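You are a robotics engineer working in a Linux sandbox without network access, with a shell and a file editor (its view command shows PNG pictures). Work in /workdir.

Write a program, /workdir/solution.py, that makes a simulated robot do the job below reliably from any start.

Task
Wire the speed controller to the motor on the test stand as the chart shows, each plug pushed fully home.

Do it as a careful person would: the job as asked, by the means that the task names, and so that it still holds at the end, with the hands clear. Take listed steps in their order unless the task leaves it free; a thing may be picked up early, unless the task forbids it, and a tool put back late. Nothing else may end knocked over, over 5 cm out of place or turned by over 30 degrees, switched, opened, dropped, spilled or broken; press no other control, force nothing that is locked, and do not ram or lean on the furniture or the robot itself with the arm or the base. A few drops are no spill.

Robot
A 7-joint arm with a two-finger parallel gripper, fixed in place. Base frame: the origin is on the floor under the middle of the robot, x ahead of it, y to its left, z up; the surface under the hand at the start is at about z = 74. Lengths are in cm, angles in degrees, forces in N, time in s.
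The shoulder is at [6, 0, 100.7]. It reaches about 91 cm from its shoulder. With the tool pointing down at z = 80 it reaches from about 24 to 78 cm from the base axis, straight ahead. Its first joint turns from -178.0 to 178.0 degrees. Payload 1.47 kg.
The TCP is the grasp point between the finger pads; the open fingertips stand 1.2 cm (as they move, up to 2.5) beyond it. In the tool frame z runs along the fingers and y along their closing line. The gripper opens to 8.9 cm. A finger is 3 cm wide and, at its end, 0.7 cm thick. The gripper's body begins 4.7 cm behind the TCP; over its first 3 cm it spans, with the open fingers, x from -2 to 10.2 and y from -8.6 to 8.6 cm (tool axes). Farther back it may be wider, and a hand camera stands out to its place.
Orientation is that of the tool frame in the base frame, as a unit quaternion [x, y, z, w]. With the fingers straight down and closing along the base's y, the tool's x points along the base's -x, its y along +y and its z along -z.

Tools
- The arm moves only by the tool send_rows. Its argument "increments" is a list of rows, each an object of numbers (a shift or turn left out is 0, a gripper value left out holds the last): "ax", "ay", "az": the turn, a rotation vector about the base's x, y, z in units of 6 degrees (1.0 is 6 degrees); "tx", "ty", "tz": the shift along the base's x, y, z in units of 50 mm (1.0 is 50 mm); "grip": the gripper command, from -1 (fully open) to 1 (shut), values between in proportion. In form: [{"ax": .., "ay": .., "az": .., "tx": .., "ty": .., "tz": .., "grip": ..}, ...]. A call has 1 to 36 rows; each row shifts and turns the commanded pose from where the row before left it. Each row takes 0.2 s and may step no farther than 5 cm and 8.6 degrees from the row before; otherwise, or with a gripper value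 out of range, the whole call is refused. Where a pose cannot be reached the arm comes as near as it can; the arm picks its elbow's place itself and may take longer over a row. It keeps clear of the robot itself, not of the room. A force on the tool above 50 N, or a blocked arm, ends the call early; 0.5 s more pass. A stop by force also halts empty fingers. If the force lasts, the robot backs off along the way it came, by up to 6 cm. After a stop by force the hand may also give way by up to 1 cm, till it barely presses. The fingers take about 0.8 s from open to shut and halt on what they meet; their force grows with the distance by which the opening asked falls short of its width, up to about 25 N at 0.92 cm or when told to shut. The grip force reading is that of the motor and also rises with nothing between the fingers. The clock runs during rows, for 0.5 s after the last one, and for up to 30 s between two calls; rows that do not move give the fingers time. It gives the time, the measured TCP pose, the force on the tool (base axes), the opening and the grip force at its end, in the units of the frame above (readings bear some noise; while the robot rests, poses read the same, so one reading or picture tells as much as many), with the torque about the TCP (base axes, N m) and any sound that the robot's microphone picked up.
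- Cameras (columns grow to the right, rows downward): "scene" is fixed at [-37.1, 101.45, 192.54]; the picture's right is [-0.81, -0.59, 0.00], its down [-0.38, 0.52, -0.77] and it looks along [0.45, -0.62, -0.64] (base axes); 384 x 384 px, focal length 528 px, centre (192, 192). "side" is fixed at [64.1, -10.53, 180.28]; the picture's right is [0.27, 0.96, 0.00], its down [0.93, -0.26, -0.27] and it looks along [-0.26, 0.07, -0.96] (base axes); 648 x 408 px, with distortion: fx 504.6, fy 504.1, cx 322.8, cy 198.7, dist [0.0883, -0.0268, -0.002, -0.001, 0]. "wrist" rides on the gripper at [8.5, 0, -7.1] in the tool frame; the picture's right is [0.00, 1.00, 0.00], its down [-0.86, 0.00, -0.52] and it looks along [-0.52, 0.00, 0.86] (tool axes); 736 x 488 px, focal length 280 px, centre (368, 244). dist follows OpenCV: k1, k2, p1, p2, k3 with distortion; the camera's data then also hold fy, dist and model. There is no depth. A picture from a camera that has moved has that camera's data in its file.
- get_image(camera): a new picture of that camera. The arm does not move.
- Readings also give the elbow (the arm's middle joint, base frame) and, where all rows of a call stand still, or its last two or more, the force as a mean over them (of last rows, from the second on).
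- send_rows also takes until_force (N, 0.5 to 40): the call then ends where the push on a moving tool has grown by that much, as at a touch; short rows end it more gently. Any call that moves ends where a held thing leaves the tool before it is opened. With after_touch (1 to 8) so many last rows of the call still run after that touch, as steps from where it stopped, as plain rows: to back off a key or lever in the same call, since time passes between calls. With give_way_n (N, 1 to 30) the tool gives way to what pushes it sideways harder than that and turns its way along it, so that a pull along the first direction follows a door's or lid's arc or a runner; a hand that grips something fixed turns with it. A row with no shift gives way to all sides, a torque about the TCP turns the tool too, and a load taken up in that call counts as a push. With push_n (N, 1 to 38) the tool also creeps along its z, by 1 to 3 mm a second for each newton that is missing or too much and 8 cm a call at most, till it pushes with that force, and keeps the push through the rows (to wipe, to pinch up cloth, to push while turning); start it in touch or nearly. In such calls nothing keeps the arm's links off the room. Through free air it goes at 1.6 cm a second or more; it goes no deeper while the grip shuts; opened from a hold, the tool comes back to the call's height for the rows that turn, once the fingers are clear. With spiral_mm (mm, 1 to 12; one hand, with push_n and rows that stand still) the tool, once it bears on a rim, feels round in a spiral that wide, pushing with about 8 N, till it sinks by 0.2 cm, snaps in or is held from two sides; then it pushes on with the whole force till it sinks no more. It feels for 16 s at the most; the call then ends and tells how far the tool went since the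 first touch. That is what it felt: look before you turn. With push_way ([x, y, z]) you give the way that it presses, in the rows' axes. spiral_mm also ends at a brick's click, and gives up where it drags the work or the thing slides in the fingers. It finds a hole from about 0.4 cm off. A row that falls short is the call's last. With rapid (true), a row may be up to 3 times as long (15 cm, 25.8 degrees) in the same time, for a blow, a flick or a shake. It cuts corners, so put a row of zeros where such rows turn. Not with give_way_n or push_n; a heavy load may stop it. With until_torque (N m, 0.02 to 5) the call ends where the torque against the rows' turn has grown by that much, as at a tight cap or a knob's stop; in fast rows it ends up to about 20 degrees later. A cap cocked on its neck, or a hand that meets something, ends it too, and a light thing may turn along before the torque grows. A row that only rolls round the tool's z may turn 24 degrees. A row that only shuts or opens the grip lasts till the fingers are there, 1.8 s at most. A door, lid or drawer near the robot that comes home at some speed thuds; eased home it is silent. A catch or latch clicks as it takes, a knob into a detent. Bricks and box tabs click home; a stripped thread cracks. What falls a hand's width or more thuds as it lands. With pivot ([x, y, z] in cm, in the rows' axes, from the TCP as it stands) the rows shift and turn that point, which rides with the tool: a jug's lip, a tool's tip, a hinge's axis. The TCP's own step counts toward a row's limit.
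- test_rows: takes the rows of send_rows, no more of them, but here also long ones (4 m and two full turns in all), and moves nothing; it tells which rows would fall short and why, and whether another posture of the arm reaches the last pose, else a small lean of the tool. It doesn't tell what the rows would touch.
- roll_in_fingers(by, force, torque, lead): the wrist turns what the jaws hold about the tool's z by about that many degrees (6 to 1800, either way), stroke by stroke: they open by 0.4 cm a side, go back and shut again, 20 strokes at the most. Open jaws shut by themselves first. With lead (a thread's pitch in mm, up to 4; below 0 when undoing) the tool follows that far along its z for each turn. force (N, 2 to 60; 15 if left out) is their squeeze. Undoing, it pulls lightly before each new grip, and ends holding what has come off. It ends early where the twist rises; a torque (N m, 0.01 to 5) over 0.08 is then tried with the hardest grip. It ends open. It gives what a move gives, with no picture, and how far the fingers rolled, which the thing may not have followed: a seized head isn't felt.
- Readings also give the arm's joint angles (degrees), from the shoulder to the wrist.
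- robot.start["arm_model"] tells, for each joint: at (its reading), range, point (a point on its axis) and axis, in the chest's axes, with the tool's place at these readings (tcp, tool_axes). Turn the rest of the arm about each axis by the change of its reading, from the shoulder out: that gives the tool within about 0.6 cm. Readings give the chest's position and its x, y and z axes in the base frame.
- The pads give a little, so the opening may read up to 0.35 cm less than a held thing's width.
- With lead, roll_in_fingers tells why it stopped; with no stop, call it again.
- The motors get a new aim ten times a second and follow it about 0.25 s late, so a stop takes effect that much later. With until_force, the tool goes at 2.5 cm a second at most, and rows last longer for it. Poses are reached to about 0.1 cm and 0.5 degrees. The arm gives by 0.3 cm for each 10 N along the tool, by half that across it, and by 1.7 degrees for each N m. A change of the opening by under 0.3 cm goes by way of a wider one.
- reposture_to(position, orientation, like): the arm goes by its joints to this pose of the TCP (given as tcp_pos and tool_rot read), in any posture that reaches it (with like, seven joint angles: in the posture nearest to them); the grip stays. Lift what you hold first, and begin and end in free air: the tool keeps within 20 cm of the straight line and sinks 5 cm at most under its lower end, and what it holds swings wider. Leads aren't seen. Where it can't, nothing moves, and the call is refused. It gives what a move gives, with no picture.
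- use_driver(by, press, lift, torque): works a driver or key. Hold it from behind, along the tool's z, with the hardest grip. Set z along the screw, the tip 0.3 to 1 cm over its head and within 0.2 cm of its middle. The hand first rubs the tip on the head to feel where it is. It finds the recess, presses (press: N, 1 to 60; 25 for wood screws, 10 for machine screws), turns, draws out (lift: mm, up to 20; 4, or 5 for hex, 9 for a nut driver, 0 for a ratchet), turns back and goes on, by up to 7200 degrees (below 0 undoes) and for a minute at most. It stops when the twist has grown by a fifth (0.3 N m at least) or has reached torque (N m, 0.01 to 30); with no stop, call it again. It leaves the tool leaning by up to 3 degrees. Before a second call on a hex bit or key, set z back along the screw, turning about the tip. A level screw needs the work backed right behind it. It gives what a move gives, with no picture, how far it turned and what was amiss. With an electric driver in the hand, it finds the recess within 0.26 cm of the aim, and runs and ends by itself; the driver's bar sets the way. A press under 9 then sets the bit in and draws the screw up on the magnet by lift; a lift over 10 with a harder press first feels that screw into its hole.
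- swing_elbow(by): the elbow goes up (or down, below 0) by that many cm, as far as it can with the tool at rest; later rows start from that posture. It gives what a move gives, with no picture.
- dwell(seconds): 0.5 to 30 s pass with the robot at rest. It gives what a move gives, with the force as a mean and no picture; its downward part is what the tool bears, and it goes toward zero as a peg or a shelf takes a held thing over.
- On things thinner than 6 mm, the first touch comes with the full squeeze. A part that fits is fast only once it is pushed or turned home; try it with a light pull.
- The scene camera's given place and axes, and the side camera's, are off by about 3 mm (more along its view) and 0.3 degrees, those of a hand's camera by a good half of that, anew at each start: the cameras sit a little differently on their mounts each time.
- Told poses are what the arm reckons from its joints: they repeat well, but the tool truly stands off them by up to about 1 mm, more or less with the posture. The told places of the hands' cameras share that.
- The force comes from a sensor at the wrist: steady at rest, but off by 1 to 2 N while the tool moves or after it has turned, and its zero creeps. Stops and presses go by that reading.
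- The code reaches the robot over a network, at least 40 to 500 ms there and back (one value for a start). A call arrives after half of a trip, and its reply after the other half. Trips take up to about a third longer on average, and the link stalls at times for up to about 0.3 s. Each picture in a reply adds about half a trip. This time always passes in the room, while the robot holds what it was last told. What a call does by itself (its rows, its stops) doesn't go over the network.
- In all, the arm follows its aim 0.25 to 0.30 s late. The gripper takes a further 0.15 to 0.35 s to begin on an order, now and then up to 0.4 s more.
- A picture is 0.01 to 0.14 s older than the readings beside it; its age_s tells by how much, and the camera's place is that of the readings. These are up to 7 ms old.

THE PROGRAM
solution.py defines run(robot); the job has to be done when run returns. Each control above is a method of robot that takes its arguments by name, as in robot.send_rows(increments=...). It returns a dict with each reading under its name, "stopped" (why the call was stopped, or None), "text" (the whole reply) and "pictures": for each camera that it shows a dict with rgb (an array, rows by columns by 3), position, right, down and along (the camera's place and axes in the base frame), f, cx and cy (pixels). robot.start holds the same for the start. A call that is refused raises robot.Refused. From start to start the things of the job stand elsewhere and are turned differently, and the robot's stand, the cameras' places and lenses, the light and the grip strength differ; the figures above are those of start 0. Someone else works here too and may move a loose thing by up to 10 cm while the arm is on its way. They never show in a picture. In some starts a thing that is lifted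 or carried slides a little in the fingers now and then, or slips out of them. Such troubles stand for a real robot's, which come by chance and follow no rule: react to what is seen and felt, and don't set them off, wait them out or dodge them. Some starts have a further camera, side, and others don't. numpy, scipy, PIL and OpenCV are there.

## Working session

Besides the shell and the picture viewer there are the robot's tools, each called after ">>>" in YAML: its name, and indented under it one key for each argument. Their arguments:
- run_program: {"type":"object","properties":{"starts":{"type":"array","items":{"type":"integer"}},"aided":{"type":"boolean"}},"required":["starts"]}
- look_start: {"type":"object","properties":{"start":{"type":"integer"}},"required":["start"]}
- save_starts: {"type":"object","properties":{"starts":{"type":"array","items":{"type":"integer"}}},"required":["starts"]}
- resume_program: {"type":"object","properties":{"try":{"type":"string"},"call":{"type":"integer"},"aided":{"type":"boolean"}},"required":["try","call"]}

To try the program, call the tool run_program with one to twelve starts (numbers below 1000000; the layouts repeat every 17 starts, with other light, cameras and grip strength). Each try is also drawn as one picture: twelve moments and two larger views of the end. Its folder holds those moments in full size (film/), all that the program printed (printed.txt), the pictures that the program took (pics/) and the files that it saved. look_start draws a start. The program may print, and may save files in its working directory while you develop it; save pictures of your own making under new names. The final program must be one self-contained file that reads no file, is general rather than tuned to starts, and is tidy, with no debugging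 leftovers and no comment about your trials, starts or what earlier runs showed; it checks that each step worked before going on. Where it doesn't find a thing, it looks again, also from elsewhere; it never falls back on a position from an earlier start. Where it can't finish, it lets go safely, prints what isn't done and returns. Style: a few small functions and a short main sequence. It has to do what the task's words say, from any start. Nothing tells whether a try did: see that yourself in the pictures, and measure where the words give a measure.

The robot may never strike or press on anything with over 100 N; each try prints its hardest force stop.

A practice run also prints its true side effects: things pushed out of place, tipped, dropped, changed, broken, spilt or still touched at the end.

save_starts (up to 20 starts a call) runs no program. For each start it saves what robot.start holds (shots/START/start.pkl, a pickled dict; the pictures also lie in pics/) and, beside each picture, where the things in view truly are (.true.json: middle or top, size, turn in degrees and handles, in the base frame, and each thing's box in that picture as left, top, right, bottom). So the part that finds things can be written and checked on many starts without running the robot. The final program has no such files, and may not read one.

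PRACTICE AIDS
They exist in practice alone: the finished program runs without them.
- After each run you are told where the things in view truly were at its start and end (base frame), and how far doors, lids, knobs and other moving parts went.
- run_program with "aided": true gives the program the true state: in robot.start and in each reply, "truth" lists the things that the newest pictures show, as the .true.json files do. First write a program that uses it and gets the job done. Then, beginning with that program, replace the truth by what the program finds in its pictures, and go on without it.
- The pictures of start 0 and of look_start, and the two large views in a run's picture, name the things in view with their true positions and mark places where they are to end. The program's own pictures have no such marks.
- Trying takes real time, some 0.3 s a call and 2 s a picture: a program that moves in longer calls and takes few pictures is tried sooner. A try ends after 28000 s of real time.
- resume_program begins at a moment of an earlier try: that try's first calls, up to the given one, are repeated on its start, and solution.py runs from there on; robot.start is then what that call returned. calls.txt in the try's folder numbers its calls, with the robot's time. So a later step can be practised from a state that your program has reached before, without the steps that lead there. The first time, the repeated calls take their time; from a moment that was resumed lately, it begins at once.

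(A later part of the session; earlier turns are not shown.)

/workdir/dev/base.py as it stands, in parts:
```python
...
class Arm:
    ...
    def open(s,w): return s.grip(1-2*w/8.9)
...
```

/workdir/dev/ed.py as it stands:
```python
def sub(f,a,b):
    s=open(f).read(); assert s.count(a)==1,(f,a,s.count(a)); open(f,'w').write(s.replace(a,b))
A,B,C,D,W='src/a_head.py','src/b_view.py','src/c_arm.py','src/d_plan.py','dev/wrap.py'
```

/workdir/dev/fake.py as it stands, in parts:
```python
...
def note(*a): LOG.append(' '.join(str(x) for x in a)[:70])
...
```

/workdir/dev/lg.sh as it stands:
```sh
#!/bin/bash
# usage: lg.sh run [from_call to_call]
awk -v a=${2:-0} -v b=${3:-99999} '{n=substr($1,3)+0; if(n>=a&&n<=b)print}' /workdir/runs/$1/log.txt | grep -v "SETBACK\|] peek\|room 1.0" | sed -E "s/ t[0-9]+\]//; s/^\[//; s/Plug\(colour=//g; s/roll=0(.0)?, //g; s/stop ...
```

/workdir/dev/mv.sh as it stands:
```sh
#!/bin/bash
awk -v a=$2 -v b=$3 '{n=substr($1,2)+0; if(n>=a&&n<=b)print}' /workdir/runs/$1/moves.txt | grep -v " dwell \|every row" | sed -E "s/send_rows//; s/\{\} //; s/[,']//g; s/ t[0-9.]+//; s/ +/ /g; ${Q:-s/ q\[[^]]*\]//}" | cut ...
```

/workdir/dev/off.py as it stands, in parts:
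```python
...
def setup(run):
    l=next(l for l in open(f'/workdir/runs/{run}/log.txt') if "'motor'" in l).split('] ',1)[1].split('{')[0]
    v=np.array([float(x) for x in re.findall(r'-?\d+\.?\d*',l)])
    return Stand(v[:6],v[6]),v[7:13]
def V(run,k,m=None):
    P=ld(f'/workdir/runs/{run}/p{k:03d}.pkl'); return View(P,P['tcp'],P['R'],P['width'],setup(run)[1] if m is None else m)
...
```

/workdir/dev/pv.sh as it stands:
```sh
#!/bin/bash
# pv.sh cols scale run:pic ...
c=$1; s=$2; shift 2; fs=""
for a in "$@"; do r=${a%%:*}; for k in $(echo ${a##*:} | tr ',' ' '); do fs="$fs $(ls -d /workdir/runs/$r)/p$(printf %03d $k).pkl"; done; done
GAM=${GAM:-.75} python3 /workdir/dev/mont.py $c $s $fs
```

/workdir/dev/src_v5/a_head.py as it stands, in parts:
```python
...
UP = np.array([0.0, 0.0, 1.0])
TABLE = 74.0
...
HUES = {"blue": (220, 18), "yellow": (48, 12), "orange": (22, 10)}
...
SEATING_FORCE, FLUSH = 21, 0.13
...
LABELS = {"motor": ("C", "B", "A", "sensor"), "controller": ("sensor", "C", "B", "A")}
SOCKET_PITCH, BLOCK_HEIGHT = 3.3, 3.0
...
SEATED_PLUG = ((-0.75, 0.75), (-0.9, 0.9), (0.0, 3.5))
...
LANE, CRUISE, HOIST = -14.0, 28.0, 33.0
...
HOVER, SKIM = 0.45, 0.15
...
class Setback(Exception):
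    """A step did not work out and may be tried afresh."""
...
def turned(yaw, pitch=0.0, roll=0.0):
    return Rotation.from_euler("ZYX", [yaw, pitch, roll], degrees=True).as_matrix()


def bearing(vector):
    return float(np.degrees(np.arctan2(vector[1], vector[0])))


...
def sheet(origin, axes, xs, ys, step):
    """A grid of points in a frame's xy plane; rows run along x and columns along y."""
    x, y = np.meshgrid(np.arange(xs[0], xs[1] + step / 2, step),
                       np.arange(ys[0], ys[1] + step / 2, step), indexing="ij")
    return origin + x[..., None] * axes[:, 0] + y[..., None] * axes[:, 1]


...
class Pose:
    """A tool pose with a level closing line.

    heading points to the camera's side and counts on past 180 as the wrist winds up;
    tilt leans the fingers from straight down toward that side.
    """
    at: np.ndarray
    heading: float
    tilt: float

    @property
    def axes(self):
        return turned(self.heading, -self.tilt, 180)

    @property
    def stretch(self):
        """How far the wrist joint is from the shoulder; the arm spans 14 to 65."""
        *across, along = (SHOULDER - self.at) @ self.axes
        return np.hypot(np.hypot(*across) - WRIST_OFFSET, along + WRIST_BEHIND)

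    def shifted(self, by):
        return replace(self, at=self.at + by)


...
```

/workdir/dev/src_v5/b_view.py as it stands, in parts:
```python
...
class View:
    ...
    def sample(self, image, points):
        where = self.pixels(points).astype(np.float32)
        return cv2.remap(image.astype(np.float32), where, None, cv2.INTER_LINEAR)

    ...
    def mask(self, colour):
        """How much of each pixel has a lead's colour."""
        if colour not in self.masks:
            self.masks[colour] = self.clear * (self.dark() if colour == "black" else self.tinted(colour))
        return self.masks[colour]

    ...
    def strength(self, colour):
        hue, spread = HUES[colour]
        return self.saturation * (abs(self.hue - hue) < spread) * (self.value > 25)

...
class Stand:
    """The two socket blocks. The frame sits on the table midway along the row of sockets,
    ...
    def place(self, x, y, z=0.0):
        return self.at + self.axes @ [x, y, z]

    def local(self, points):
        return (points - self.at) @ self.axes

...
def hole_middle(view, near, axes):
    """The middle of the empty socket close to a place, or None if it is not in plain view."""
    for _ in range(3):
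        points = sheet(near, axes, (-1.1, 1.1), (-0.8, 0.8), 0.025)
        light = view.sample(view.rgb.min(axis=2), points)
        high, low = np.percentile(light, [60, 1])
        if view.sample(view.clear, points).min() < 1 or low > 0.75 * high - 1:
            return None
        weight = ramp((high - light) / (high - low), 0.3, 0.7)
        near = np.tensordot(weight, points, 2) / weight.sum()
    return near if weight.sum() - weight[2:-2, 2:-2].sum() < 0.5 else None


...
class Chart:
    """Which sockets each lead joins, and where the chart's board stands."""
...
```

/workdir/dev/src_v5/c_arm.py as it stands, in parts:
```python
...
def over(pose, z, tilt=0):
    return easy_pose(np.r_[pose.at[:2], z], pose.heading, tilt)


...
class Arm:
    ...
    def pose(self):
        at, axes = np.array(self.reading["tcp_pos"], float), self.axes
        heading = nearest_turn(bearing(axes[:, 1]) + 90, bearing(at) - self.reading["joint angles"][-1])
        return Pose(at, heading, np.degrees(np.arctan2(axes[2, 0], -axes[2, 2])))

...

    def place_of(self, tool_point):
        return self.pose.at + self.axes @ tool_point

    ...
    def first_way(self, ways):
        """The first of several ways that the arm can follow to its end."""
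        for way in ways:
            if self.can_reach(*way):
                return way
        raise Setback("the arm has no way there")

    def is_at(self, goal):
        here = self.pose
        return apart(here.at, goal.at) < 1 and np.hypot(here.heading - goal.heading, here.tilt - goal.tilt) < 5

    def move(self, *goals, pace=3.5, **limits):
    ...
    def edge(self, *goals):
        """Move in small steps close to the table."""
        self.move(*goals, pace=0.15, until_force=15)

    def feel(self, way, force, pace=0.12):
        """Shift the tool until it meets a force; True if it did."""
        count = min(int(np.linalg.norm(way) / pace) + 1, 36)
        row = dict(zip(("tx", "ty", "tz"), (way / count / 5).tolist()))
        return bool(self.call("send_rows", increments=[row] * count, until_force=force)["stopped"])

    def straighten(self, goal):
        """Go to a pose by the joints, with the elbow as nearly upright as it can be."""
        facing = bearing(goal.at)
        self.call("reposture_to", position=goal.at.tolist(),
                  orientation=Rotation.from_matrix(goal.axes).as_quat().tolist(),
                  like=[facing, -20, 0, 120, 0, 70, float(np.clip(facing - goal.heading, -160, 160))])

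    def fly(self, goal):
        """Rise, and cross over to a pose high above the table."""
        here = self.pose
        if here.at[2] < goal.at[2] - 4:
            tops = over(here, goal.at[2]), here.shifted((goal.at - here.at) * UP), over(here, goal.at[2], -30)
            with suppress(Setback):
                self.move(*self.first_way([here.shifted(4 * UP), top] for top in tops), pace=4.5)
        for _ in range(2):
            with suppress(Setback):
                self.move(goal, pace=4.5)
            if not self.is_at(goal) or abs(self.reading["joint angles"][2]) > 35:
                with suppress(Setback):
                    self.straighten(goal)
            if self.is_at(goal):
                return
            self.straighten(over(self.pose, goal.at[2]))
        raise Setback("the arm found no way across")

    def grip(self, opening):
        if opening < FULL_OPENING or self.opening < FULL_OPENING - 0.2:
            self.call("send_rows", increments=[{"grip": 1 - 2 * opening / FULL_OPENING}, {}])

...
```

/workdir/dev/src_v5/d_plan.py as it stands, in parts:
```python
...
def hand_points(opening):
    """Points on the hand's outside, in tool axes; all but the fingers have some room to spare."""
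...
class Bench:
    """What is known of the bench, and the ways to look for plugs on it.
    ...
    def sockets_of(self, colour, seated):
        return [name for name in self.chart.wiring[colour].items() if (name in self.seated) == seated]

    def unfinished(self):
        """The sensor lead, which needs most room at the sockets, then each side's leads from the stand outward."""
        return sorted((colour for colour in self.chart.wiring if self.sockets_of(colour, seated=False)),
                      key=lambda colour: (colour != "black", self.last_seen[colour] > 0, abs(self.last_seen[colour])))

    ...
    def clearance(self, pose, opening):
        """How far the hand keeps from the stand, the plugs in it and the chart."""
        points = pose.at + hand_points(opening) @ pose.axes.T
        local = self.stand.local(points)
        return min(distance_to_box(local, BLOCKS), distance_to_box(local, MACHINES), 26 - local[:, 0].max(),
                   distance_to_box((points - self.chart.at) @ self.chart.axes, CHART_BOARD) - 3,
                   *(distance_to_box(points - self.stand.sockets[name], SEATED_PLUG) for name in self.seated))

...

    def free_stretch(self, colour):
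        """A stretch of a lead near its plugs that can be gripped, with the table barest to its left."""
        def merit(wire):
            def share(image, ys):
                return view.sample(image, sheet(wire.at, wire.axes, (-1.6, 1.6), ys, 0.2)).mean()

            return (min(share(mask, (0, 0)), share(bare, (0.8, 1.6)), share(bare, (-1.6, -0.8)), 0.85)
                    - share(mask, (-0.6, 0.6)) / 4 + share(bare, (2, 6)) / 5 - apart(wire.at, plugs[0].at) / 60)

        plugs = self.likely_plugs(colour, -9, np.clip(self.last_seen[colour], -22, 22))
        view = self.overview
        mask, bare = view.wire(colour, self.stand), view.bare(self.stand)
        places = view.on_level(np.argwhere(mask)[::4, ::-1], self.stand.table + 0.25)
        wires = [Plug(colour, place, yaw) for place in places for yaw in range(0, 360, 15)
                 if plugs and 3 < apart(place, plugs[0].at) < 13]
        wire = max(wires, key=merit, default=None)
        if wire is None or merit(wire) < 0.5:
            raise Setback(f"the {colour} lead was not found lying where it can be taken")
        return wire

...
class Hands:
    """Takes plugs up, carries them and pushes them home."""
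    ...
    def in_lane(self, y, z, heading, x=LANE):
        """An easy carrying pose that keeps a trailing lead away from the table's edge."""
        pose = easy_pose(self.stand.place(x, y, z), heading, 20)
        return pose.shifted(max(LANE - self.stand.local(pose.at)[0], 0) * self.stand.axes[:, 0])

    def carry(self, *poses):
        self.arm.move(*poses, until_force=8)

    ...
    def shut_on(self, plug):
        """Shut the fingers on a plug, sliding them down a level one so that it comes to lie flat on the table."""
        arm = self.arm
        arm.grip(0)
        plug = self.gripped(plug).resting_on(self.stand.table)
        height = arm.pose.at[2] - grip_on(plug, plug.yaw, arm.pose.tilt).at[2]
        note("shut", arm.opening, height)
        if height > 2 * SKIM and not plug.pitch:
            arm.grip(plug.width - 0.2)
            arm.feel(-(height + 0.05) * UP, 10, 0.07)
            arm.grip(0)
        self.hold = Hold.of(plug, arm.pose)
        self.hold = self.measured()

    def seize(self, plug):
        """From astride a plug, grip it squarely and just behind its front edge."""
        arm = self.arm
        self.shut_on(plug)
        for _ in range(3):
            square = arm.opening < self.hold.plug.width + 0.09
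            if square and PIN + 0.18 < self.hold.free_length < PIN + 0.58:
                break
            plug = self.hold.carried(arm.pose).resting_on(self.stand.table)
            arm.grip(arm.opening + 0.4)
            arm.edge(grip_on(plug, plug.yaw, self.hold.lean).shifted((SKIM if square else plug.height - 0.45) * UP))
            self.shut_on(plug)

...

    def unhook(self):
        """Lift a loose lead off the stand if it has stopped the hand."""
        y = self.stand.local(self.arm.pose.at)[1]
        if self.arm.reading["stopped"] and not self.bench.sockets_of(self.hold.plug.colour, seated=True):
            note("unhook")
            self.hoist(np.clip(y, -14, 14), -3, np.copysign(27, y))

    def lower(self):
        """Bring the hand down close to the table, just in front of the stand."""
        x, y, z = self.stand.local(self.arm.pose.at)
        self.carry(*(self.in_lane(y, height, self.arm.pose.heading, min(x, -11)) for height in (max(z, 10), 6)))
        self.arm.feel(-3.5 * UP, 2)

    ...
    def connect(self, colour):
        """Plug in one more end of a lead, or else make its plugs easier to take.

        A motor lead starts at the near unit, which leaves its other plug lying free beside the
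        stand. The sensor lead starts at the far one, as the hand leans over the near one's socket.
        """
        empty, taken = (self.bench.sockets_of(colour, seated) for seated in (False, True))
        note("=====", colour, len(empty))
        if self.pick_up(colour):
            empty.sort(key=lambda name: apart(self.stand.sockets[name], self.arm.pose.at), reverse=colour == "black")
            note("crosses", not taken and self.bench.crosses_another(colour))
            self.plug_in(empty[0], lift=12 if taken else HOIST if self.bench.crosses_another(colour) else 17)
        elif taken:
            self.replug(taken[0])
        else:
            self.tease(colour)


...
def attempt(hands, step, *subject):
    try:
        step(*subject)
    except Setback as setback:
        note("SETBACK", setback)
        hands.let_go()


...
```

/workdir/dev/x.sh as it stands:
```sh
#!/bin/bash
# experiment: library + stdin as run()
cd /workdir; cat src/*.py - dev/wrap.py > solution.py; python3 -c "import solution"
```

View /workdir/v/m.png

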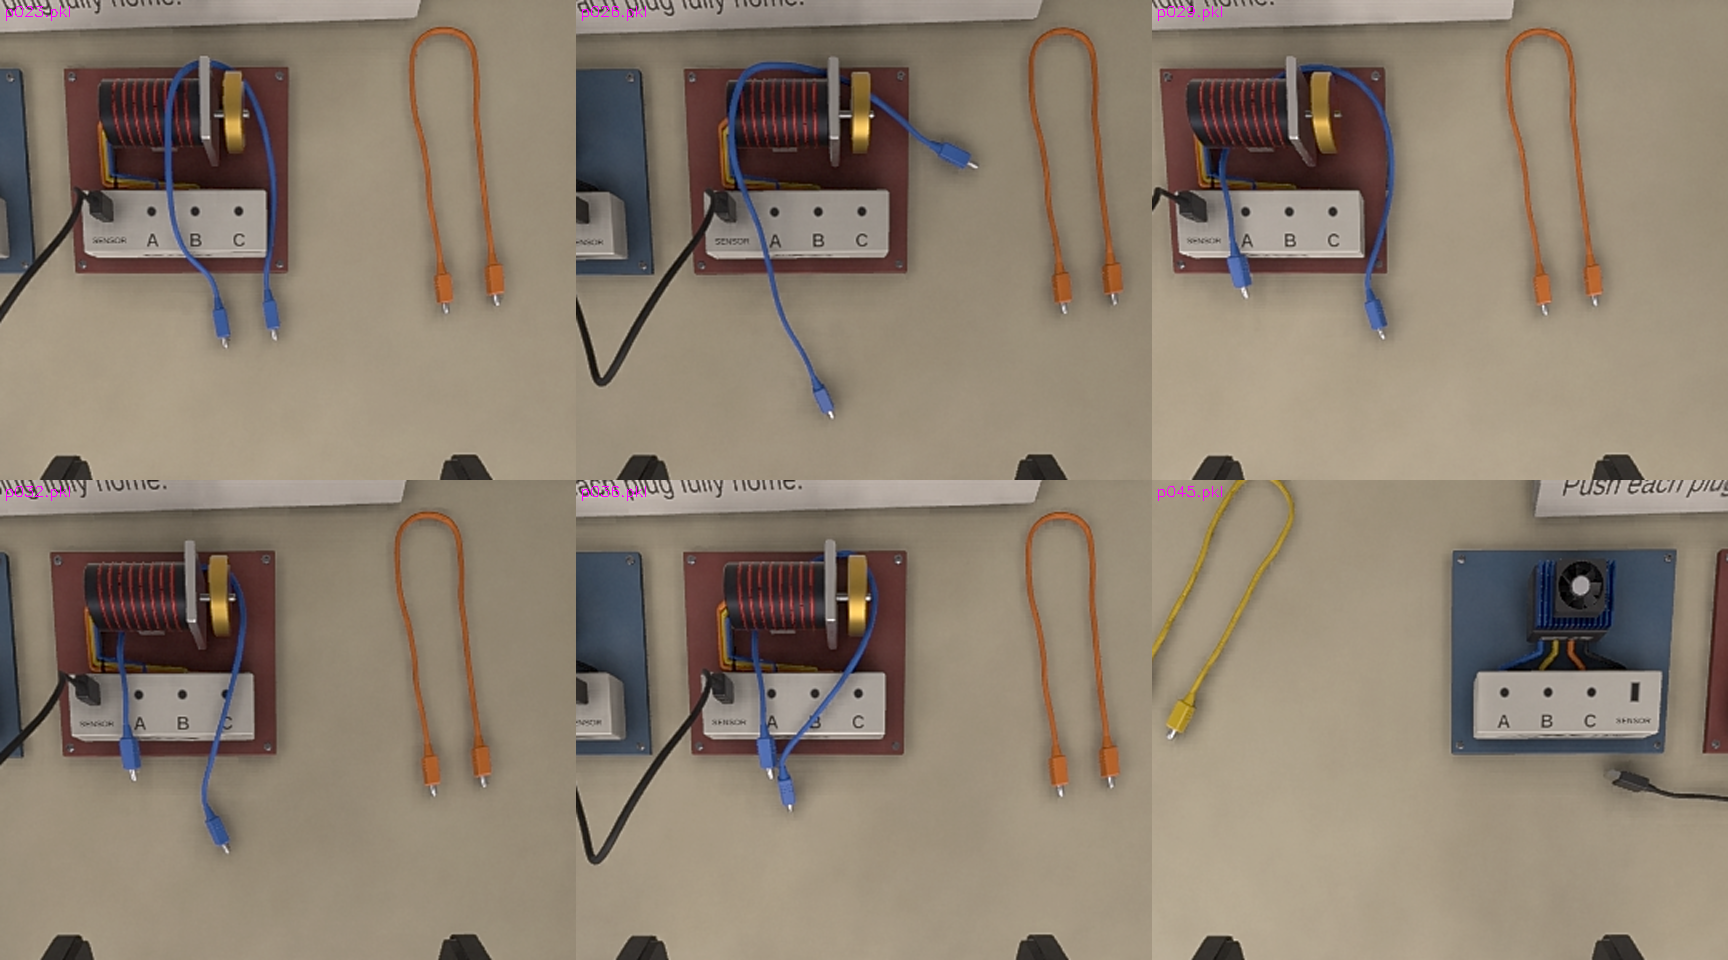

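```bash
cd /workdir && W=150 dev/lg.sh 024_start56 77 135; dev/mv.sh 024_start56 98 125; grep -n "refused\|REFUSED" runs/024_start*/moves.txt | cut -c1-150 | head -20
```

```text
c77 p15 ===== black 1
c81 p16 guesses [[-15.42 3.68] 113 0.75 [-1.1  -18.29] 6 0.46]
c88 p18 examined black  112.59 -4.83 roll=-27.14 0.78 [-15.2 3.5 0.67]
c89 p18 reach 112.59 55
c96 p18 shut 1.92 0.41
c101 p19 in hand 1.39 0.15 1.92
c104 p19 shut 1.92 0.49
c109 p20 in hand 1.44 0.05 1.92
c112 p20 shut 1.92 0.53
c117 p21 in hand 1.25 0.07 1.92
c120 p21 shut 1.92 0.51
c125 p22 in hand 1.38 0.0 1.92; crosses False
c128 p23 in hand 1.38 0.0 1.92
c129 p23 heading 90.15 52.68
c133 p23 rim [0.03 -0.02 -0.13]
c134 p23 sank 0.04
c98 7 {until_force: 10} [46.7 3.16 77.06] F[0.1 0.1 1.3] w1.92 stopped in row 7: the force on the tool changed by as much as was asked; the commanded 
c99 2 [46.7 3.16 77.06] F[0.1 0.6 0.5] w1.92 
c101 pic 19 [([45.7 5.5 74.9] -157.0 90)]
c102 2 [46.63 3.23 77.05] F[0.4 0.5 0.4] w2.32 
c103 2 {until_force: 15} [46.63 3.25 77.15] F[0.1 -0.2 0.0] w2.32 
c104 2 [46.73 3.31 77.14] F[0.2 0.1 -0.2] w1.92 
c105 2 [46.73 3.31 77.14] F[-0.1 0.1 -0.2] w1.92 
c106 8 {until_force: 10} [46.75 3.29 77.14] F[-0.1 -0.4 1.2] w1.92 stopped in row 8: the force on the tool changed by as much as was asked; the comman
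c107 2 [46.75 3.29 77.14] F[-0.1 -0.2 0.3] w1.92 
c109 pic 20 [([45.8 5.5 74.9] -156.0 90)]
c110 2 [46.7 3.29 77.14] F[-0.1 0.0 0.2] w2.28 
c111 1 {until_force: 15} [46.63 3.41 77.17] F[0.1 0.0 0.0] w2.28 
c112 2 [46.72 3.44 77.18] F[-0.2 0.0 0.3] w1.92 
c113 2 [46.71 3.44 77.18] F[0.1 0.1 0.0] w1.92 
c114 9 {until_force: 10} [46.72 3.4 77.17] F[-0.2 -0.5 1.4] w1.92 stopped in row 8: the force on the tool changed by as much as was asked; the command
c115 2 [46.65 3.51 77.17] F[0.1 0.3 0.4] w1.92 
c117 pic 21 [([45.8 5.6 74.9] -156.0 90)]
c118 2 [46.66 3.5 77.17] F[0.0 0.0 0.1] w2.28 
c119 1 {until_force: 15} [46.66 3.5 77.17] F[-0.1 0.1 0.0] w2.28 
c120 2 [46.66 3.5 77.17] F[0.2 -0.1 0.1] w1.92 
c121 2 [46.66 3.5 77.17] F[0.2 0.0 0.1] w1.92 
c122 9 {until_force: 10} [46.69 3.46 77.16] F[0.0 0.2 1.0] w1.92 stopped in row 8: the force on the tool changed by as much as was asked; the commande
c123 2 [46.69 3.47 77.17] F[-0.2 0.3 0.0] w1.92 
c125 pic 22 [([45.8 5.6 74.9] -156.0 90)]
runs/024_start52/moves.txt:27:c26 reposture_to REFUSED it found no way there; nothing moved
runs/024_start52/moves.txt:226:c224 reposture_to REFUSED it found no way there; nothing moved
runs/024_start52/moves.txt:256:c253 reposture_to REFUSED it found no way there; nothing moved
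runs/024_start52/moves.txt:482:c478 reposture_to REFUSED it found no way there; nothing moved
runs/024_start52/moves.txt:1454:c1449 reposture_to REFUSED it found no way there; nothing moved
runs/024_start52/moves.txt:1783:c1777 reposture_to REFUSED it found no way there; nothing moved
runs/024_start57/moves.txt:186:c185 reposture_to REFUSED it found no way there; nothing moved
runs/024_start57/moves.txt:224:c222 reposture_to REFUSED it found no way there; nothing moved
runs/024_start57/moves.txt:225:c222 reposture_to REFUSED it found no way there; nothing moved
runs/024_start57/moves.txt:231:c227 reposture_to REFUSED it found no way there; nothing moved
runs/024_start57/moves.txt:232:c227 reposture_to REFUSED it found no way there; nothing moved
runs/024_start57/moves.txt:649:c643 reposture_to REFUSED it found no way there; nothing moved
```

```bash
cd /workdir && cat > /tmp/t1.py <<'E'
exec(open('/workdir/dev/off.py').read())
import os
for run in sorted(os.listdir('/workdir/runs')):
    if run[:3] not in('023','024'): continue
    st,m=setup(run); L=open(f'/workdir/runs/{run}/log.txt').read().split('\n'); out=[]
    for i,l in enumerate(L):
        mm=re.search(r'===== (\w+) 2',l)
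        if mm:
            g=next((x for x in L[i:] if 'guesses' in x),None)
            if not g: continue
            k=int(re.search(r' p(\d+)',g)[1]); v=V(run,k)
            vals=[v.sample(v.mask(mm[1]),sheet(st.place(0,0,BLOCK_HEIGHT),st.axes,(-1.2,-0.9),ys,0.1)).mean()*12.5 for ys in((-17,-4.5),(4.5,17))]
            out.append(f"{mm[1][:3]} {vals[0]:.2f} {vals[1]:.2f}")
    print(run,'; '.join(out[:9]))
E
python3 /tmp/t1.py
```

```text
023_start34 bla 0.78 0.00; blu 0.00 0.00; ora 0.00 0.00; yel 0.00 0.00
023_start35 bla 0.76 0.00; blu 0.00 0.00; blu 0.00 0.00; blu 0.00 0.00; ora 0.00 0.00; yel 0.00 0.00
023_start36 bla 0.03 0.00; blu 0.00 0.00; blu 0.00 0.00; ora 0.00 0.00; yel 0.00 0.00; bla 1.87 1.20; bla 4.52 1.51; bla 3.38 0.65; bla 3.28 1.26
023_start37 bla 1.16 0.00; blu 0.00 0.00; ora 0.00 0.00; yel 0.00 0.00
023_start39 bla 1.60 0.00; blu 0.00 0.00; ora 0.00 0.00; yel 0.00 0.00
023_start41 bla 0.11 0.12; blu 0.00 0.00; ora 0.00 0.00; yel 0.00 0.00; blu 0.00 0.00; blu 0.00 0.00; blu 0.00 0.00; blu 0.00 0.00; blu 0.00 0.00
023_start42 bla 2.23 0.00; blu 0.00 0.00; ora 0.00 0.00; yel 0.00 0.00
023_start43 bla 1.05 0.00; blu 0.00 0.00; ora 0.00 0.00; yel 0.00 0.00
023_start44 bla 1.25 0.22; blu 0.00 0.00; ora 0.00 0.00; yel 0.00 0.00
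023_start46 bla 1.01 0.00; blu 0.00 0.00; ora 0.00 0.00; yel 0.00 0.00
023_start47 bla 0.01 0.00; blu 0.00 0.00; ora 0.00 0.00; yel 0.00 0.00
023_start48 bla 1.03 0.00; blu 0.00 0.00; ora 0.00 0.00; yel 0.00 0.00
024_start52 bla 1.13 0.00; blu 0.01 0.00; blu 0.31 0.00; blu 0.28 0.00; blu 0.63 0.00; blu 0.74 0.00; blu 0.62 0.00; blu 0.00 0.00; ora 0.00 0.00
024_start53 bla 0.03 0.00; blu 0.00 0.00; blu 0.86 0.00; ora 0.00 0.00; yel 0.00 0.00
024_start55 bla 0.13 0.00; blu 0.00 0.00; ora 0.00 0.00; yel 0.00 0.00
024_start56 bla 2.22 0.00; blu 0.00 0.00; ora 0.00 0.00; yel 0.00 0.00
024_start57 bla 0.20 0.00; blu 0.00 0.00; ora 0.00 0.00; yel 0.00 0.00
024_start58 bla 0.41 0.24; blu 0.00 0.00; ora 0.00 0.00; yel 0.00 0.00
024_start62 bla 1.83 0.00; blu 0.00 0.00; blu 0.00 0.00; ora 0.00 0.00; yel 0.00 0.00
024_start64 bla 0.02 0.00; blu 0.00 0.00; ora 0.00 0.00; yel 0.00 0.00
024_start66 bla 0.13 0.00; blu 0.00 0.00; ora 0.00 0.00; ora 0.00 0.00; yel 0.00 0.00
024_start67 bla 0.17 0.00; blu 0.00 0.00; ora 0.00 0.00; yel 0.00 0.00
024_start70 bla 0.05 0.00; blu 0.00 0.00; ora 0.00 0.00; yel 0.00 0.00
024_start75 bla 0.15 0.19; blu 0.00 0.00; blu 1.26 0.00; ora 0.00 0.00; yel 0.00 0.00
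```

```bash
cd /workdir && sed -i 's/v.sample(v.mask(mm\[1\]),/v.sample(v.strength(mm[1])>0.3,/; s/if mm:/if mm and mm[1]!="black":/' /tmp/t1.py && python3 /tmp/t1.py | grep -v "^[^ ]* \(... 0.00 0.00;\? \?\)*$"; python3 - <<'E'
exec(open('dev/ed.py').read())
sub(D,'''        if height > 2 * SKIM and not plug.pitch:
            arm.grip(plug.width - 0.2)
            arm.feel(-(height + 0.05) * UP, 10, 0.07)
''','''        if height > 2 * SKIM and not plug.pitch:
            askew = max(arm.opening - plug.width - 0.1, 0)
            arm.grip(plug.width - 0.2 + askew)
            arm.feel(-(height + 0.05 + 3 * askew) * UP, min(10 + 60 * askew, SEATING_FORCE), 0.07)
''')
sub(D,'''        for _ in range(3):
            square = arm.opening''','''        for spare in (0.4, 1.2, 1.2):
            square = arm.opening''')
sub(D,'''            arm.grip(arm.opening + 0.4)
            arm.edge(grip_on''','''            arm.grip(arm.opening + spare)
            arm.edge(grip_on''')
sub(C,'''            if not self.is_at(goal) or abs(self.reading["joint angles"][2]) > 35:
                with suppress(Setback):
                    self.straighten(goal)
            if self.is_at(goal):
                return
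            self.straighten(over(self.pose, goal.at[2]))
        raise Setback("the arm found no way across")
''','''            if self.is_contorted or not self.is_at(goal):
                with suppress(Setback):
                    self.straighten(goal)
            if self.is_at(goal) and not self.is_contorted:
                return
            facing = bearing(self.pose.at)
            roomy = Pose(turned(facing) @ [45, 0, TABLE + HOIST], facing, 0)
            for step in (self.move, self.straighten):
                with suppress(Setback):
                    step(roomy)
        self.move(goal, pace=4.5)
''')
sub(C,'''    def place_of(self''','''    @property
    def is_contorted(self):
        """Whether the elbow has swung far to one side or the wrist is bent backward."""
        joints = self.reading["joint angles"]
        return abs(joints[2]) > 35 or joints[5] < -10

    def place_of(self''')
E
grep -h "reposture_to 0" runs/024_start*/moves.txt | sed -E 's/.*q\[/[/' | awk -F'[][, ]+' '{if (($4>35||$4<-35)||$7<20) print}' | head -30; grep -h -c "reposture_to 0" runs/024_start*/moves.txt | xargs
```

```text
023_start35 blu 0.35 0.00; blu 0.42 0.00; blu 0.00 0.00; ora 0.00 0.00; yel 0.00 0.00
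024_start52 blu 0.39 0.00; blu 0.40 0.00; blu 0.36 0.00; blu 0.88 0.00; blu 1.07 0.00; blu 0.84 0.00; blu 0.00 0.00; ora 0.00 0.00; yel 0.00 0.00
024_start53 blu 0.00 0.00; blu 1.20 0.00; ora 0.00 0.00; yel 0.00 0.00
024_start75 blu 0.00 0.00; blu 1.70 0.00; ora 0.00 0.00; yel 0.00 0.00
[-14, -1, -40, 115, 23, 54, -65]  
29 4 8 2 8 4 6 6 7 5 4 4
```

```bash
cd /workdir && python3 - <<'E'
exec(open('dev/ed.py').read())
s=open(C).read()
a=s.index("            if self.is_contorted or not self.is_at(goal):"); b=s.index("    def grip(self")
s=s[:a]+'''            with suppress(Setback):
                if self.is_contorted or not self.is_at(goal):
                    self.straighten(goal)
                if self.is_at(goal):
                    return
            self.unfold()
        self.move(goal, pace=4.5)

'''+s[b:]
s=s.replace('''    def fly(self, goal):''','''    def unfold(self):
        """Straighten the arm where its joints have most room."""
        facing = bearing(self.pose.at)
        for step in (self.move, self.straighten):
            with suppress(Setback):
                step(Pose(turned(facing) @ [45, 0, TABLE + HOIST], facing, 0))

    def fly(self, goal):''')
open(C,'w').write(s)
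sub(D,'''    def free_stretch(self''','''    def crosses_stand(self, colour):
        """Whether a loose motor lead lies across a socket block."""
        stand, view = self.stand, self.overview
        strips = [sheet(stand.place(0, 0, BLOCK_HEIGHT), stand.axes, (-1.2, -0.9), ys, 0.1)
                  for ys in ((-17, -4.5), (4.5, 17))]
        return colour in HUES and view.sample(view.strength(colour) > 0.3, np.concatenate(strips)).sum() > 6

    def free_stretch(self''')
s=open(D).read()
a=s.index("    def unhook(self):"); b=s.index("    def lower(self")
s=s[:a]+'''    def lift_off_stand(self):
        """Take a loose lead back over the motor or controller and off to the side, so that it cannot hook behind them."""
        (x, y, z), heading = self.stand.local(self.arm.pose.at), self.arm.pose.heading
        side = np.copysign(1, y)
        note("lift off stand")
        ways = ([Pose(self.stand.place(*place), heading, 0)
                 for place in ((x + 3, y, max(z, 12)), (back, 15 * side, 17), (back, 24 * side, 21),
                               (back - 3, 27 * side, HOIST))] + [self.in_lane(27 * side, HOIST, heading, -6)]
                for back in (9, 6, 3))
        self.carry(*self.arm.first_way(way for way in ways if min(self.bench.clearance(pose, 2) for pose in way) > 0))

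    def unhook(self):
        """Free a loose lead if it has stopped the hand."""
        if self.arm.reading["stopped"] and not self.bench.sockets_of(self.hold.plug.colour, seated=True):
            self.lift_off_stand()

'''+s[b:]
open(D,'w').write(s)
sub(D,'''            note("crosses", not taken''','''            if not taken and self.bench.crosses_stand(colour):
                self.lift_off_stand()
            note("crosses", not taken''')
E
dev/x.sh <<'E'
def run(robot):
    bench = Bench(Arm(robot)); hands = Hands(bench)
    for _ in range(3):
        if 'blue' in bench.unfinished(): attempt(hands, hands.connect, 'blue')
    attempt(hands, bench.survey, -4, -15)
E
```

```text
(no output)
```

>>> run_program:
  starts: [69,86,52]
  aided: true

```text
start 69: the program ran to its end; ended at 354 s after 173 calls; force stops 0; side effects: none; picture: runs/027_start69/film.png
truly, at the start (base frame, cm): motor lead middle [43.3, -17.8, 76.9]; bullet plug middle [32.3, -17.3, 74.5], turned -81.0 degrees; bullet plug middle [33.0, -21.5, 74.6], turned -81.0 degrees; motor lead middle [50.7, 34.0, 74.3]; bullet plug middle [41.7, 41.8, 74.5], turned -121.0 degrees; bullet plug middle [39.6, 38.2, 74.5], turned -121.0 degrees; motor lead middle [47.0, -35.8, 74.3]; bullet plug middle [35.1, -35.7, 74.5], turned -80.0 degrees; bullet plug middle [35.8, -39.8, 74.5], turned -80.0 degrees; sensor lead middle [53.7, 18.9, 74.3]; sensor plug middle [43.9, 25.7, 74.5], turned -114.0 degrees; sensor plug middle [42.2, 21.9, 74.5], turned -114.0 degrees; wiring chart middle [65.0, -11.3, 87.3], turned -89.0 degrees
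truly, at the end (base frame, cm): motor lead middle [43.4, -0.5, 86.4]; bullet plug middle [41.1, 12.0, 77.8], turned -60.0 degrees; bullet plug middle [41.2, -12.3, 77.8], turned -121.0 degrees; motor lead middle [50.7, 34.0, 74.3]; bullet plug middle [41.7, 41.8, 74.5], turned -121.0 degrees; bullet plug middle [39.6, 38.2, 74.5], turned -121.0 degrees; motor lead middle [47.0, -35.8, 74.3]; bullet plug middle [35.1, -35.7, 74.5], turned -80.0 degrees; bullet plug middle [35.8, -39.8, 74.5], turned -80.0 degrees; sensor lead middle [53.7, 18.9, 74.3]; sensor plug middle [43.9, 25.7, 74.5], turned -114.0 degrees; sensor plug middle [42.2, 21.9, 74.5], turned -114.0 degrees; wiring chart middle [65.0, -11.3, 87.3], turned -89.0 degrees
pics 30 setbacks 1

start 86: the program ran to its end; ended at 342 s after 163 calls; force stops 0; side effects: none; picture: runs/027_start86/film.png
truly, at the start (base frame, cm): motor lead middle [43.3, -17.8, 76.9]; bullet plug middle [32.3, -17.3, 74.5], turned -81.0 degrees; bullet plug middle [33.0, -21.5, 74.6], turned -81.0 degrees; motor lead middle [50.7, 34.0, 74.3]; bullet plug middle [41.7, 41.8, 74.5], turned -121.0 degrees; bullet plug middle [39.6, 38.2, 74.5], turned -121.0 degrees; motor lead middle [47.0, -35.8, 74.3]; bullet plug middle [35.1, -35.7, 74.5], turned -80.0 degrees; bullet plug middle [35.8, -39.8, 74.5], turned -80.0 degrees; sensor lead middle [53.7, 18.9, 74.3]; sensor plug middle [43.9, 25.7, 74.5], turned -114.0 degrees; sensor plug middle [42.2, 21.9, 74.5], turned -114.0 degrees; wiring chart middle [65.0, -11.3, 87.3], turned -89.0 degrees
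truly, at the end (base frame, cm): motor lead middle [43.4, -0.7, 86.3]; bullet plug middle [41.1, 11.9, 77.7], turned -59.0 degrees; bullet plug middle [41.1, -12.4, 77.8], turned -121.0 degrees; motor lead middle [50.7, 34.0, 74.3]; bullet plug middle [41.7, 41.8, 74.5], turned -121.0 degrees; bullet plug middle [39.6, 38.2, 74.5], turned -121.0 degrees; motor lead middle [47.0, -35.8, 74.3]; bullet plug middle [35.1, -35.7, 74.5], turned -80.0 degrees; bullet plug middle [35.8, -39.8, 74.5], turned -80.0 degrees; sensor lead middle [53.7, 18.9, 74.3]; sensor plug middle [43.9, 25.7, 74.5], turned -114.0 degrees; sensor plug middle [42.2, 21.9, 74.5], turned -114.0 degrees; wiring chart middle [65.0, -11.3, 87.3], turned -89.0 degrees
pics 28 setbacks 1

start 52: the program ran to its end; ended at 396 s after 195 calls; force stops 0; side effects: none; picture: runs/027_start52/film.png
truly, at the start (base frame, cm): motor lead middle [43.3, -17.8, 76.9]; bullet plug middle [32.3, -17.3, 74.5], turned -81.0 degrees; bullet plug middle [33.0, -21.5, 74.6], turned -81.0 degrees; motor lead middle [50.7, 34.0, 74.3]; bullet plug middle [41.7, 41.8, 74.5], turned -121.0 degrees; bullet plug middle [39.6, 38.2, 74.5], turned -121.0 degrees; motor lead middle [47.0, -35.8, 74.3]; bullet plug middle [35.1, -35.7, 74.5], turned -80.0 degrees; bullet plug middle [35.8, -39.8, 74.5], turned -80.0 degrees; sensor lead middle [53.7, 18.9, 74.3]; sensor plug middle [43.9, 25.7, 74.5], turned -114.0 degrees; sensor plug middle [42.2, 21.9, 74.5], turned -114.0 degrees; wiring chart middle [65.0, -11.3, 87.3], turned -89.0 degrees
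truly, at the end (base frame, cm): motor lead middle [41.4, -3.5, 81.0]; bullet plug middle [41.1, -12.3, 77.7], turned -90.0 degrees; bullet plug middle [41.1, 11.9, 77.7], turned -60.0 degrees; motor lead middle [50.7, 34.0, 74.3]; bullet plug middle [41.7, 41.8, 74.5], turned -121.0 degrees; bullet plug middle [39.6, 38.2, 74.5], turned -121.0 degrees; motor lead middle [47.0, -35.8, 74.3]; bullet plug middle [35.1, -35.7, 74.5], turned -80.0 degrees; bullet plug middle [35.8, -39.8, 74.5], turned -80.0 degrees; sensor lead middle [53.7, 18.9, 74.3]; sensor plug middle [43.9, 25.7, 74.5], turned -114.0 degrees; sensor plug middle [42.2, 21.9, 74.5], turned -114.0 degrees; wiring chart middle [65.0, -11.3, 87.3], turned -89.0 degrees
pics 33 setbacks 1
```

```bash
cd /workdir && for s in 69 52; do W=110 dev/lg.sh 027_start$s 26 300; done; W=110 dev/lg.sh 027_start86 26 300 | grep -i "raised\|lift\|heard"
```

```text
c34 p8 [[41.16 -14. 0.17] [41.09 7.01 0.15]] 77.11 [0.07 -0.06 0.13 0.06 0.04 -0.04] {black: {motor: sensor co
c35 p8 raised the robot refused a move it found no way there; nothing moved
c43 p10 leads {black: 25.09 blue: -18.00 yellow: 41.51 orange: -32.05}; ===== blue 2
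c46 p11 guesses [[-8.6  -17.96] 188 0.72 [-8.25 -13.69] 189 0.67 [-7.58 -17.83] 189 0.64]
c53 p13 examined blue  189.81 -1.31 0.71 [-8.25 -13.69 0.58]
c54 p13 reach -170.18 0
c61 p13 lift off stand
c63 p13 crosses False
c64 p13 regrip [-12. -26. 0.55] -179.80 7
c70 p14 caged -1.62; raised the blue plug did not stay where it was laid
c72 p14 ===== blue 2
c78 p15 guesses [[-4.1  -20.66] 109 0.69 [-10.27 -25.95] 179 0.60]
c86 p17 examined blue  110.10 -1.74 0.72 [-4.17 -20.63 0.59]; room 0.92
c87 p17 reach 110.10 0
c94 p17 crosses True
c95 p17 regrip [-12. -16. 0.55] 105.19 7
c101 p18 caged 0.07
c102 p18 shut 1.13 0.10
c104 p19 in hand 1.42 0.0 1.13
c107 p20 in hand 1.42 0.05 1.13
c108 p20 heading 150.19 15.49
c112 p20 rim [0.13 -0.04 -0.14]
c113 p20 sank 0.40
c114 p20 pushed motor A [0.14 -0.11 -1.03] True
c116 p21 gap motor A 0.04
c121 p21 ===== blue 1
c125 p22 guesses [[-8.94 -20.67] 202 0.66]
c132 p24 examined blue  202.20 9.45 0.68 [-9.07 -20.71 0.75]
c133 p24 reach -157.79 48
c140 p24 shut 1.13 0.03
c142 p25 in hand 1.15 -0.02 1.13
c145 p25 shut 1.13 0.10
c147 p26 in hand 1.28 0.0 1.13; crosses False
c150 p27 in hand 1.28 0.0 1.13
c151 p27 heading -149.80 14.56
c155 p27 rim [0.02 -0.04 -0.17]
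c156 p27 sank 0.37
c157 p27 pushed controller A [0.16 0.03 -1.14] True
c159 p28 gap controller A 0.04
c165 p28 raised the robot refused a move it found no way there; nothing moved

c26 p6 raised the robot refused a move it found no way there; nothing moved
c34 p8 leads {black: 25.17 blue: -17.81 yellow: 41.44 orange: -36.15}; ===== blue 2
c37 p9 guesses [[-7.61 -17.83] 189 0.79 [-8.26 -13.69] 189 0.76]
c44 p11 examined blue  189.77 1.51 0.79 [-8.38 -13.75 0.58]
c45 p11 reach -170.22 0
c52 p11 lift off stand
c54 p11 crosses False
c55 p11 regrip [-12. -26. 0.55] -179.85 7
c61 p12 caged -0.64
c64 p12 shut 1.12 0.22
c66 p13 in hand 1.19 -0.34 1.12
c69 p13 shut 1.12 0.23
c71 p14 in hand 1.41 -0.5 1.12
c74 p14 shut 1.48 0.21
c76 p15 in hand 1.25 -0.29 1.48
c79 p15 shut 1.48 0.33
c84 p16 in hand 1.43 -0.07 1.12
c87 p17 in hand 1.36 0.07 1.08
c88 p17 heading -179.85 16.01
c92 p17 rim [0.05 0.02 -0.35]
c93 p17 sank 0.29
c94 p17 pushed motor A [0.22 0. -1.08] True
c96 p18 gap motor A 0.02
c101 p18 ===== blue 1
c105 p19 guesses [[-10.83 -18.85] 198 0.79]
c112 p21 examined blue  197.00 2.08 0.81 [-10.91 -18.9 0.59]
c113 p21 reach -162.99 0
c120 p21 crosses False
c121 p21 regrip [-16. -14. 0.55] -149.85 15
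c127 p22 caged -0.42
c130 p22 shut 1.08 0.21
c132 p23 in hand 1.43 -0.75 1.08
c135 p23 shut 1.12 0.19
c137 p24 in hand 1.10 -0.57 1.12
c140 p24 shut 1.12 0.21
c142 p25 in hand 1.41 -1.02 1.12
c144 p25 raised the force on the tool changed by as much as was asked; 
c146 p25 ===== blue 1
c149 p25 raised the robot refused a move it found no way there; nothing moved
c155 p26 guesses [[-12.55 -12.3 ] 177 0.69]
c162 p28 examined blue  174.95 12.97 0.80 [-12.72 -12.38 0.81]
c163 p28 reach -185.04 55
c170 p28 shut 1.08 0.11
c172 p29 in hand 1.29 0.07 1.08; crosses False
c175 p30 in hand 1.36 0.02 1.08
c176 p30 heading -149.85 15.41
c180 p30 rim [0.05 0.07 -0.06]
c181 p30 sank 0.44
c182 p30 pushed controller A [0.18 0.1 -0.95] True
c184 p31 gap controller A 0.12
c28 p6 raised the robot refused a move it found no way there; nothing moved
c54 p11 lift off stand
c63 p12 caged -1.54; raised the blue plug did not stay where it was laid
```

```bash
cd /workdir && Q='s/x/x/' dev/mv.sh 027_start52 127 156 | cut -c1-170; CROP=200,130,540,400 dev/pv.sh 4 1 027_start52:22,23,24,25
```

```text
c127 pic 22 [([25.2 -17.1 74.7] -85.0 82)]
c128 2 [26.89 -16.52 76.72] F[-0.9 0.1 0.9] w2.24 q[-32 22 20 138 -41 76 171] 
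c129 4 {until_force: 15} [27.33 -16.33 76.72] F[-1.5 -1.4 4.1] w1.48 q[-32 23 20 137 -40 76 171] 
c130 2 [27.42 -16.3 76.71] F[-0.6 0.2 3.5] w1.08 q[-32 23 20 137 -40 76 171] 
c132 pic 23 [([25.9 -17.1 74.7] -60.0 82)]
c133 2 [27.5 -16.26 76.72] F[0.3 0.4 4.0] w1.52 q[-32 23 20 137 -40 76 171] 
c134 4 {until_force: 15} [27.6 -16.16 76.72] F[-3.9 -3.7 8.2] w1.52 q[-31 23 20 136 -40 77 171] 
c135 2 [27.75 -16.03 76.69] F[-2.0 -1.3 8.1] w1.12 q[-33 24 22 136 -41 77 172] 
c137 pic 24 [([26.4 -16.8 74.7] -60.0 79)]
c138 2 [27.75 -16.02 76.7] F[-0.2 0.2 0.9] w2.28 q[-33 24 22 136 -41 77 172] 
c139 6 {until_force: 15} [28.24 -15.81 76.68] F[-5.8 -2.8 10.1] w2.28 q[-32 25 22 135 -40 78 172] 
c140 2 [28.55 -15.65 76.71] F[-1.8 -0.3 8.8] w1.12 q[-32 24 23 135 -40 78 172] 
c142 pic 25 [([27.4 -16.3 74.7] -60.0 79)]
c143 2 [28.56 -15.64 76.72] F[-0.1 -0.7 -0.1] w2.28 q[-32 24 23 135 -40 78 172] 
c144 7 {until_force: 15} [28.57 -15.63 76.71] F[-0.6 0.4 3.5] w2.32 q[-32 24 22 135 -40 78 172] stopped in row 5: the force on the tool changed by as 
c145 2 [28.54 -15.62 76.67] F[-1.3 -0.4 9.1] w3.28 q[-32 24 22 135 -40 78 172] 
c146 4 [28.5 -15.56 82.45] F[-0.1 0.6 -0.4] w3.32 q[-32 14 24 136 -35 83 164] 
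c148 9 [28.49 -15.56 102.03] F[0.9 0.5 -0.8] w3.32 q[-34 -41 0 143 0 78 115] 
c149 22 [27.22 -22.41 101.97] F[1.3 1.6 -1.2] w3.32 q[1 -69 -43 150 -31 69 -21] 
c149 reposture_to REFUSED it found no way there; nothing moved
c150 7 [34.74 -28.57 107.0] F[1.9 1.6 -1.1] w3.32 q[8 -21 -44 114 -15 81 8] 
c151 reposture_to 0 [34.76 -28.61 106.98] F[1.9 1.2 -1.0] w3.32 q[-43 -14 -1 115 0 79 -5] 
c152 7 [27.24 -22.4 102.04] F[1.8 1.6 -1.5] w3.32 q[-35 -49 -20 152 4 60 -52] 
c153 2 [27.24 -22.45 102.05] F[2.0 1.2 -1.0] w8.88 q[-35 -49 -20 152 4 60 -52] 
c155 pic 26 [([28.0 -15.8 74.7] -95.0 78)]
c156 25 [28.54 -15.94 101.73] F[0.6 0.6 -0.8] w8.88 q[-74 -47 28 142 20 82 112] 
```

View /workdir/v/m.png

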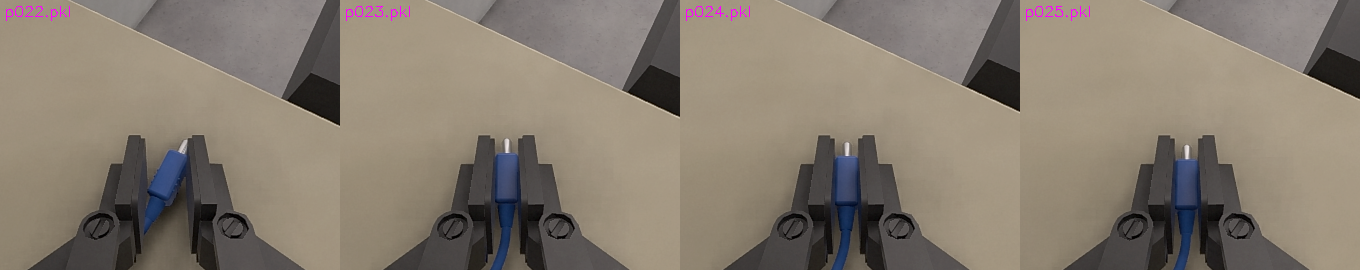

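```bash
cd /workdir && cat > /tmp/t2.py <<'E'
exec(open('/workdir/dev/off.py').read())
run='027_start52'; st,m=setup(run)
for k in (22,23,24,25):
    P=V(run,k).picture
    pts=P['tcp']+hand_points(2)@P['R'].T
    d=pts-st.sockets['motor','A']
    lo,hi=np.transpose(SEATED_PLUG); dd=np.maximum(lo-d,d-hi).max(axis=1)
    print(k,dd.min(),hand_points(2)[dd.argmin()],d[dd.argmin()], (st.sockets['motor','A']+3.5*UP-P['tcp'])@P['R'])
E
python3 /tmp/t2.py; dev/x.sh <<'E'
def run(robot):
    arm = Arm(robot); bench = Bench.__new__(Bench)
    bench.arm = arm
    import re
    bench.stand, arm.mount = Stand(SV[:6], SV[6]), SV[7:13]
    bench.chart = Chart.__new__(Chart); bench.chart.wiring = {"black": {u: "sensor" for u in LABELS}, **{c: {u: l for u in LABELS} for c, l in zip(HUES, "ABC")}}
    bench.chart.at, bench.chart.axes = np.array([90., 0, 87]), np.eye(3)
    bench.seated, bench.tried, bench.last_seen = {("motor", "sensor"): None}, [], dict(black=10, blue=20, yellow=30, orange=-30)
    hands = Hands(bench)
    attempt(hands, hands.connect, "black")
E
head -c 200 runs/024_start56/log.txt; grep pushed runs/024_start56/log.txt | head -1
```

```text
22 0.4682702550505695 [ -4.3  -3.4 -13. ] [-1.22 -0.58  3.84] [ -5.35  -3.51 -13.91]
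23 0.28962694774768527 [ -6.3  -2.1 -12.5] [-0.69  1.19  1.88] [ -4.97  -3.48 -13.43]
24 0.2604328632238122 [ -4.3  -3.4 -13. ] [-0.35 -0.02  3.76] [ -4.69  -3.56 -13.11]
25 0.23364711088746049 [ -4.3  -3.4 -11. ] [-0.98 -0.4   2.62] [ -4.17  -3.56 -12.37]
[c25 p6 t46] [[61.12 -8.86  0.17]  [61.06 12.15  0.14]] 76.98 [-0.07 -0.08  0.03 -0.   -0.01  0.06] {'black': {'motor': 'sensor', 'controller': 'sensor'}, 'blue': {'motor': 'A', 'controller': 'A'}, 'y[c70 p14 t180] pushed ('motor', 'sensor') [ 0.03 -0.12 -0.99] True
```

```bash
cd /workdir && dev/x.sh <<'E'
SV = np.array([61.12,-8.86,0.17,61.06,12.15,0.14,76.98,-0.07,-0.08,0.03,0,-0.01,0.06])
def run(robot):
    arm = Arm(robot); bench = Bench.__new__(Bench)
    bench.arm = arm
    bench.stand, arm.mount = Stand(SV[:6], SV[6]), SV[7:13]
    bench.chart = Chart.__new__(Chart); bench.chart.wiring = {"black": {u: "sensor" for u in LABELS}, **{c: {u: l for u in LABELS} for c, l in zip(HUES, "ABC")}}
    bench.chart.at, bench.chart.axes = np.array([90., 0, 87]), np.eye(3)
    bench.seated, bench.tried, bench.last_seen = {("motor", "sensor"): None}, [], dict(black=22, blue=20, yellow=30, orange=-30)
    hands = Hands(bench)
    attempt(hands, hands.connect, "black")
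E
```

```text
(no output)
```

>>> resume_program:
  try: "024_start56"
  call: 77
  aided: true

```text
start 56: the program ran to its end; ended at 333 s after 67 calls; force stops 0; side effects: none; picture: runs/028_start56/film.png
truly, at the start (base frame, cm): motor lead middle [57.5, -32.9, 74.3]; bullet plug middle [47.2, -26.6, 74.5], turned -111.0 degrees; bullet plug middle [45.7, -30.5, 74.5], turned -111.0 degrees; motor lead middle [56.5, 37.5, 74.3]; bullet plug middle [44.6, 38.4, 74.5], turned -85.0 degrees; bullet plug middle [45.0, 34.3, 74.5], turned -85.0 degrees; motor lead middle [66.8, -39.8, 74.4]; bullet plug middle [56.9, -33.0, 74.6], turned -114.0 degrees; bullet plug middle [55.2, -36.9, 74.5], turned -114.0 degrees; sensor lead middle [63.7, 31.3, 74.3]; sensor plug middle [51.8, 32.2, 74.5], turned -84.0 degrees; sensor plug middle [52.2, 28.0, 74.5], turned -84.0 degrees
truly, at the end (base frame, cm): motor lead middle [57.5, -32.9, 74.3]; bullet plug middle [47.2, -26.6, 74.5], turned -111.0 degrees; bullet plug middle [45.7, -30.5, 74.5], turned -111.0 degrees; motor lead middle [56.5, 37.5, 74.3]; bullet plug middle [44.6, 38.4, 74.5], turned -85.0 degrees; bullet plug middle [45.0, 34.3, 74.5], turned -85.0 degrees; motor lead middle [66.8, -39.8, 74.4]; bullet plug middle [56.9, -33.0, 74.6], turned -114.0 degrees; bullet plug middle [55.2, -36.9, 74.5], turned -114.0 degrees; sensor lead middle [55.6, -0.5, 85.7]; sensor plug middle [61.1, -4.0, 77.8], turned 180.0 degrees; sensor plug middle [61.1, 7.0, 77.8], turned -180.0 degrees; wiring chart middle [91.3, 2.1, 87.3], turned -80.0 degrees
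pics 10 setbacks 0
```

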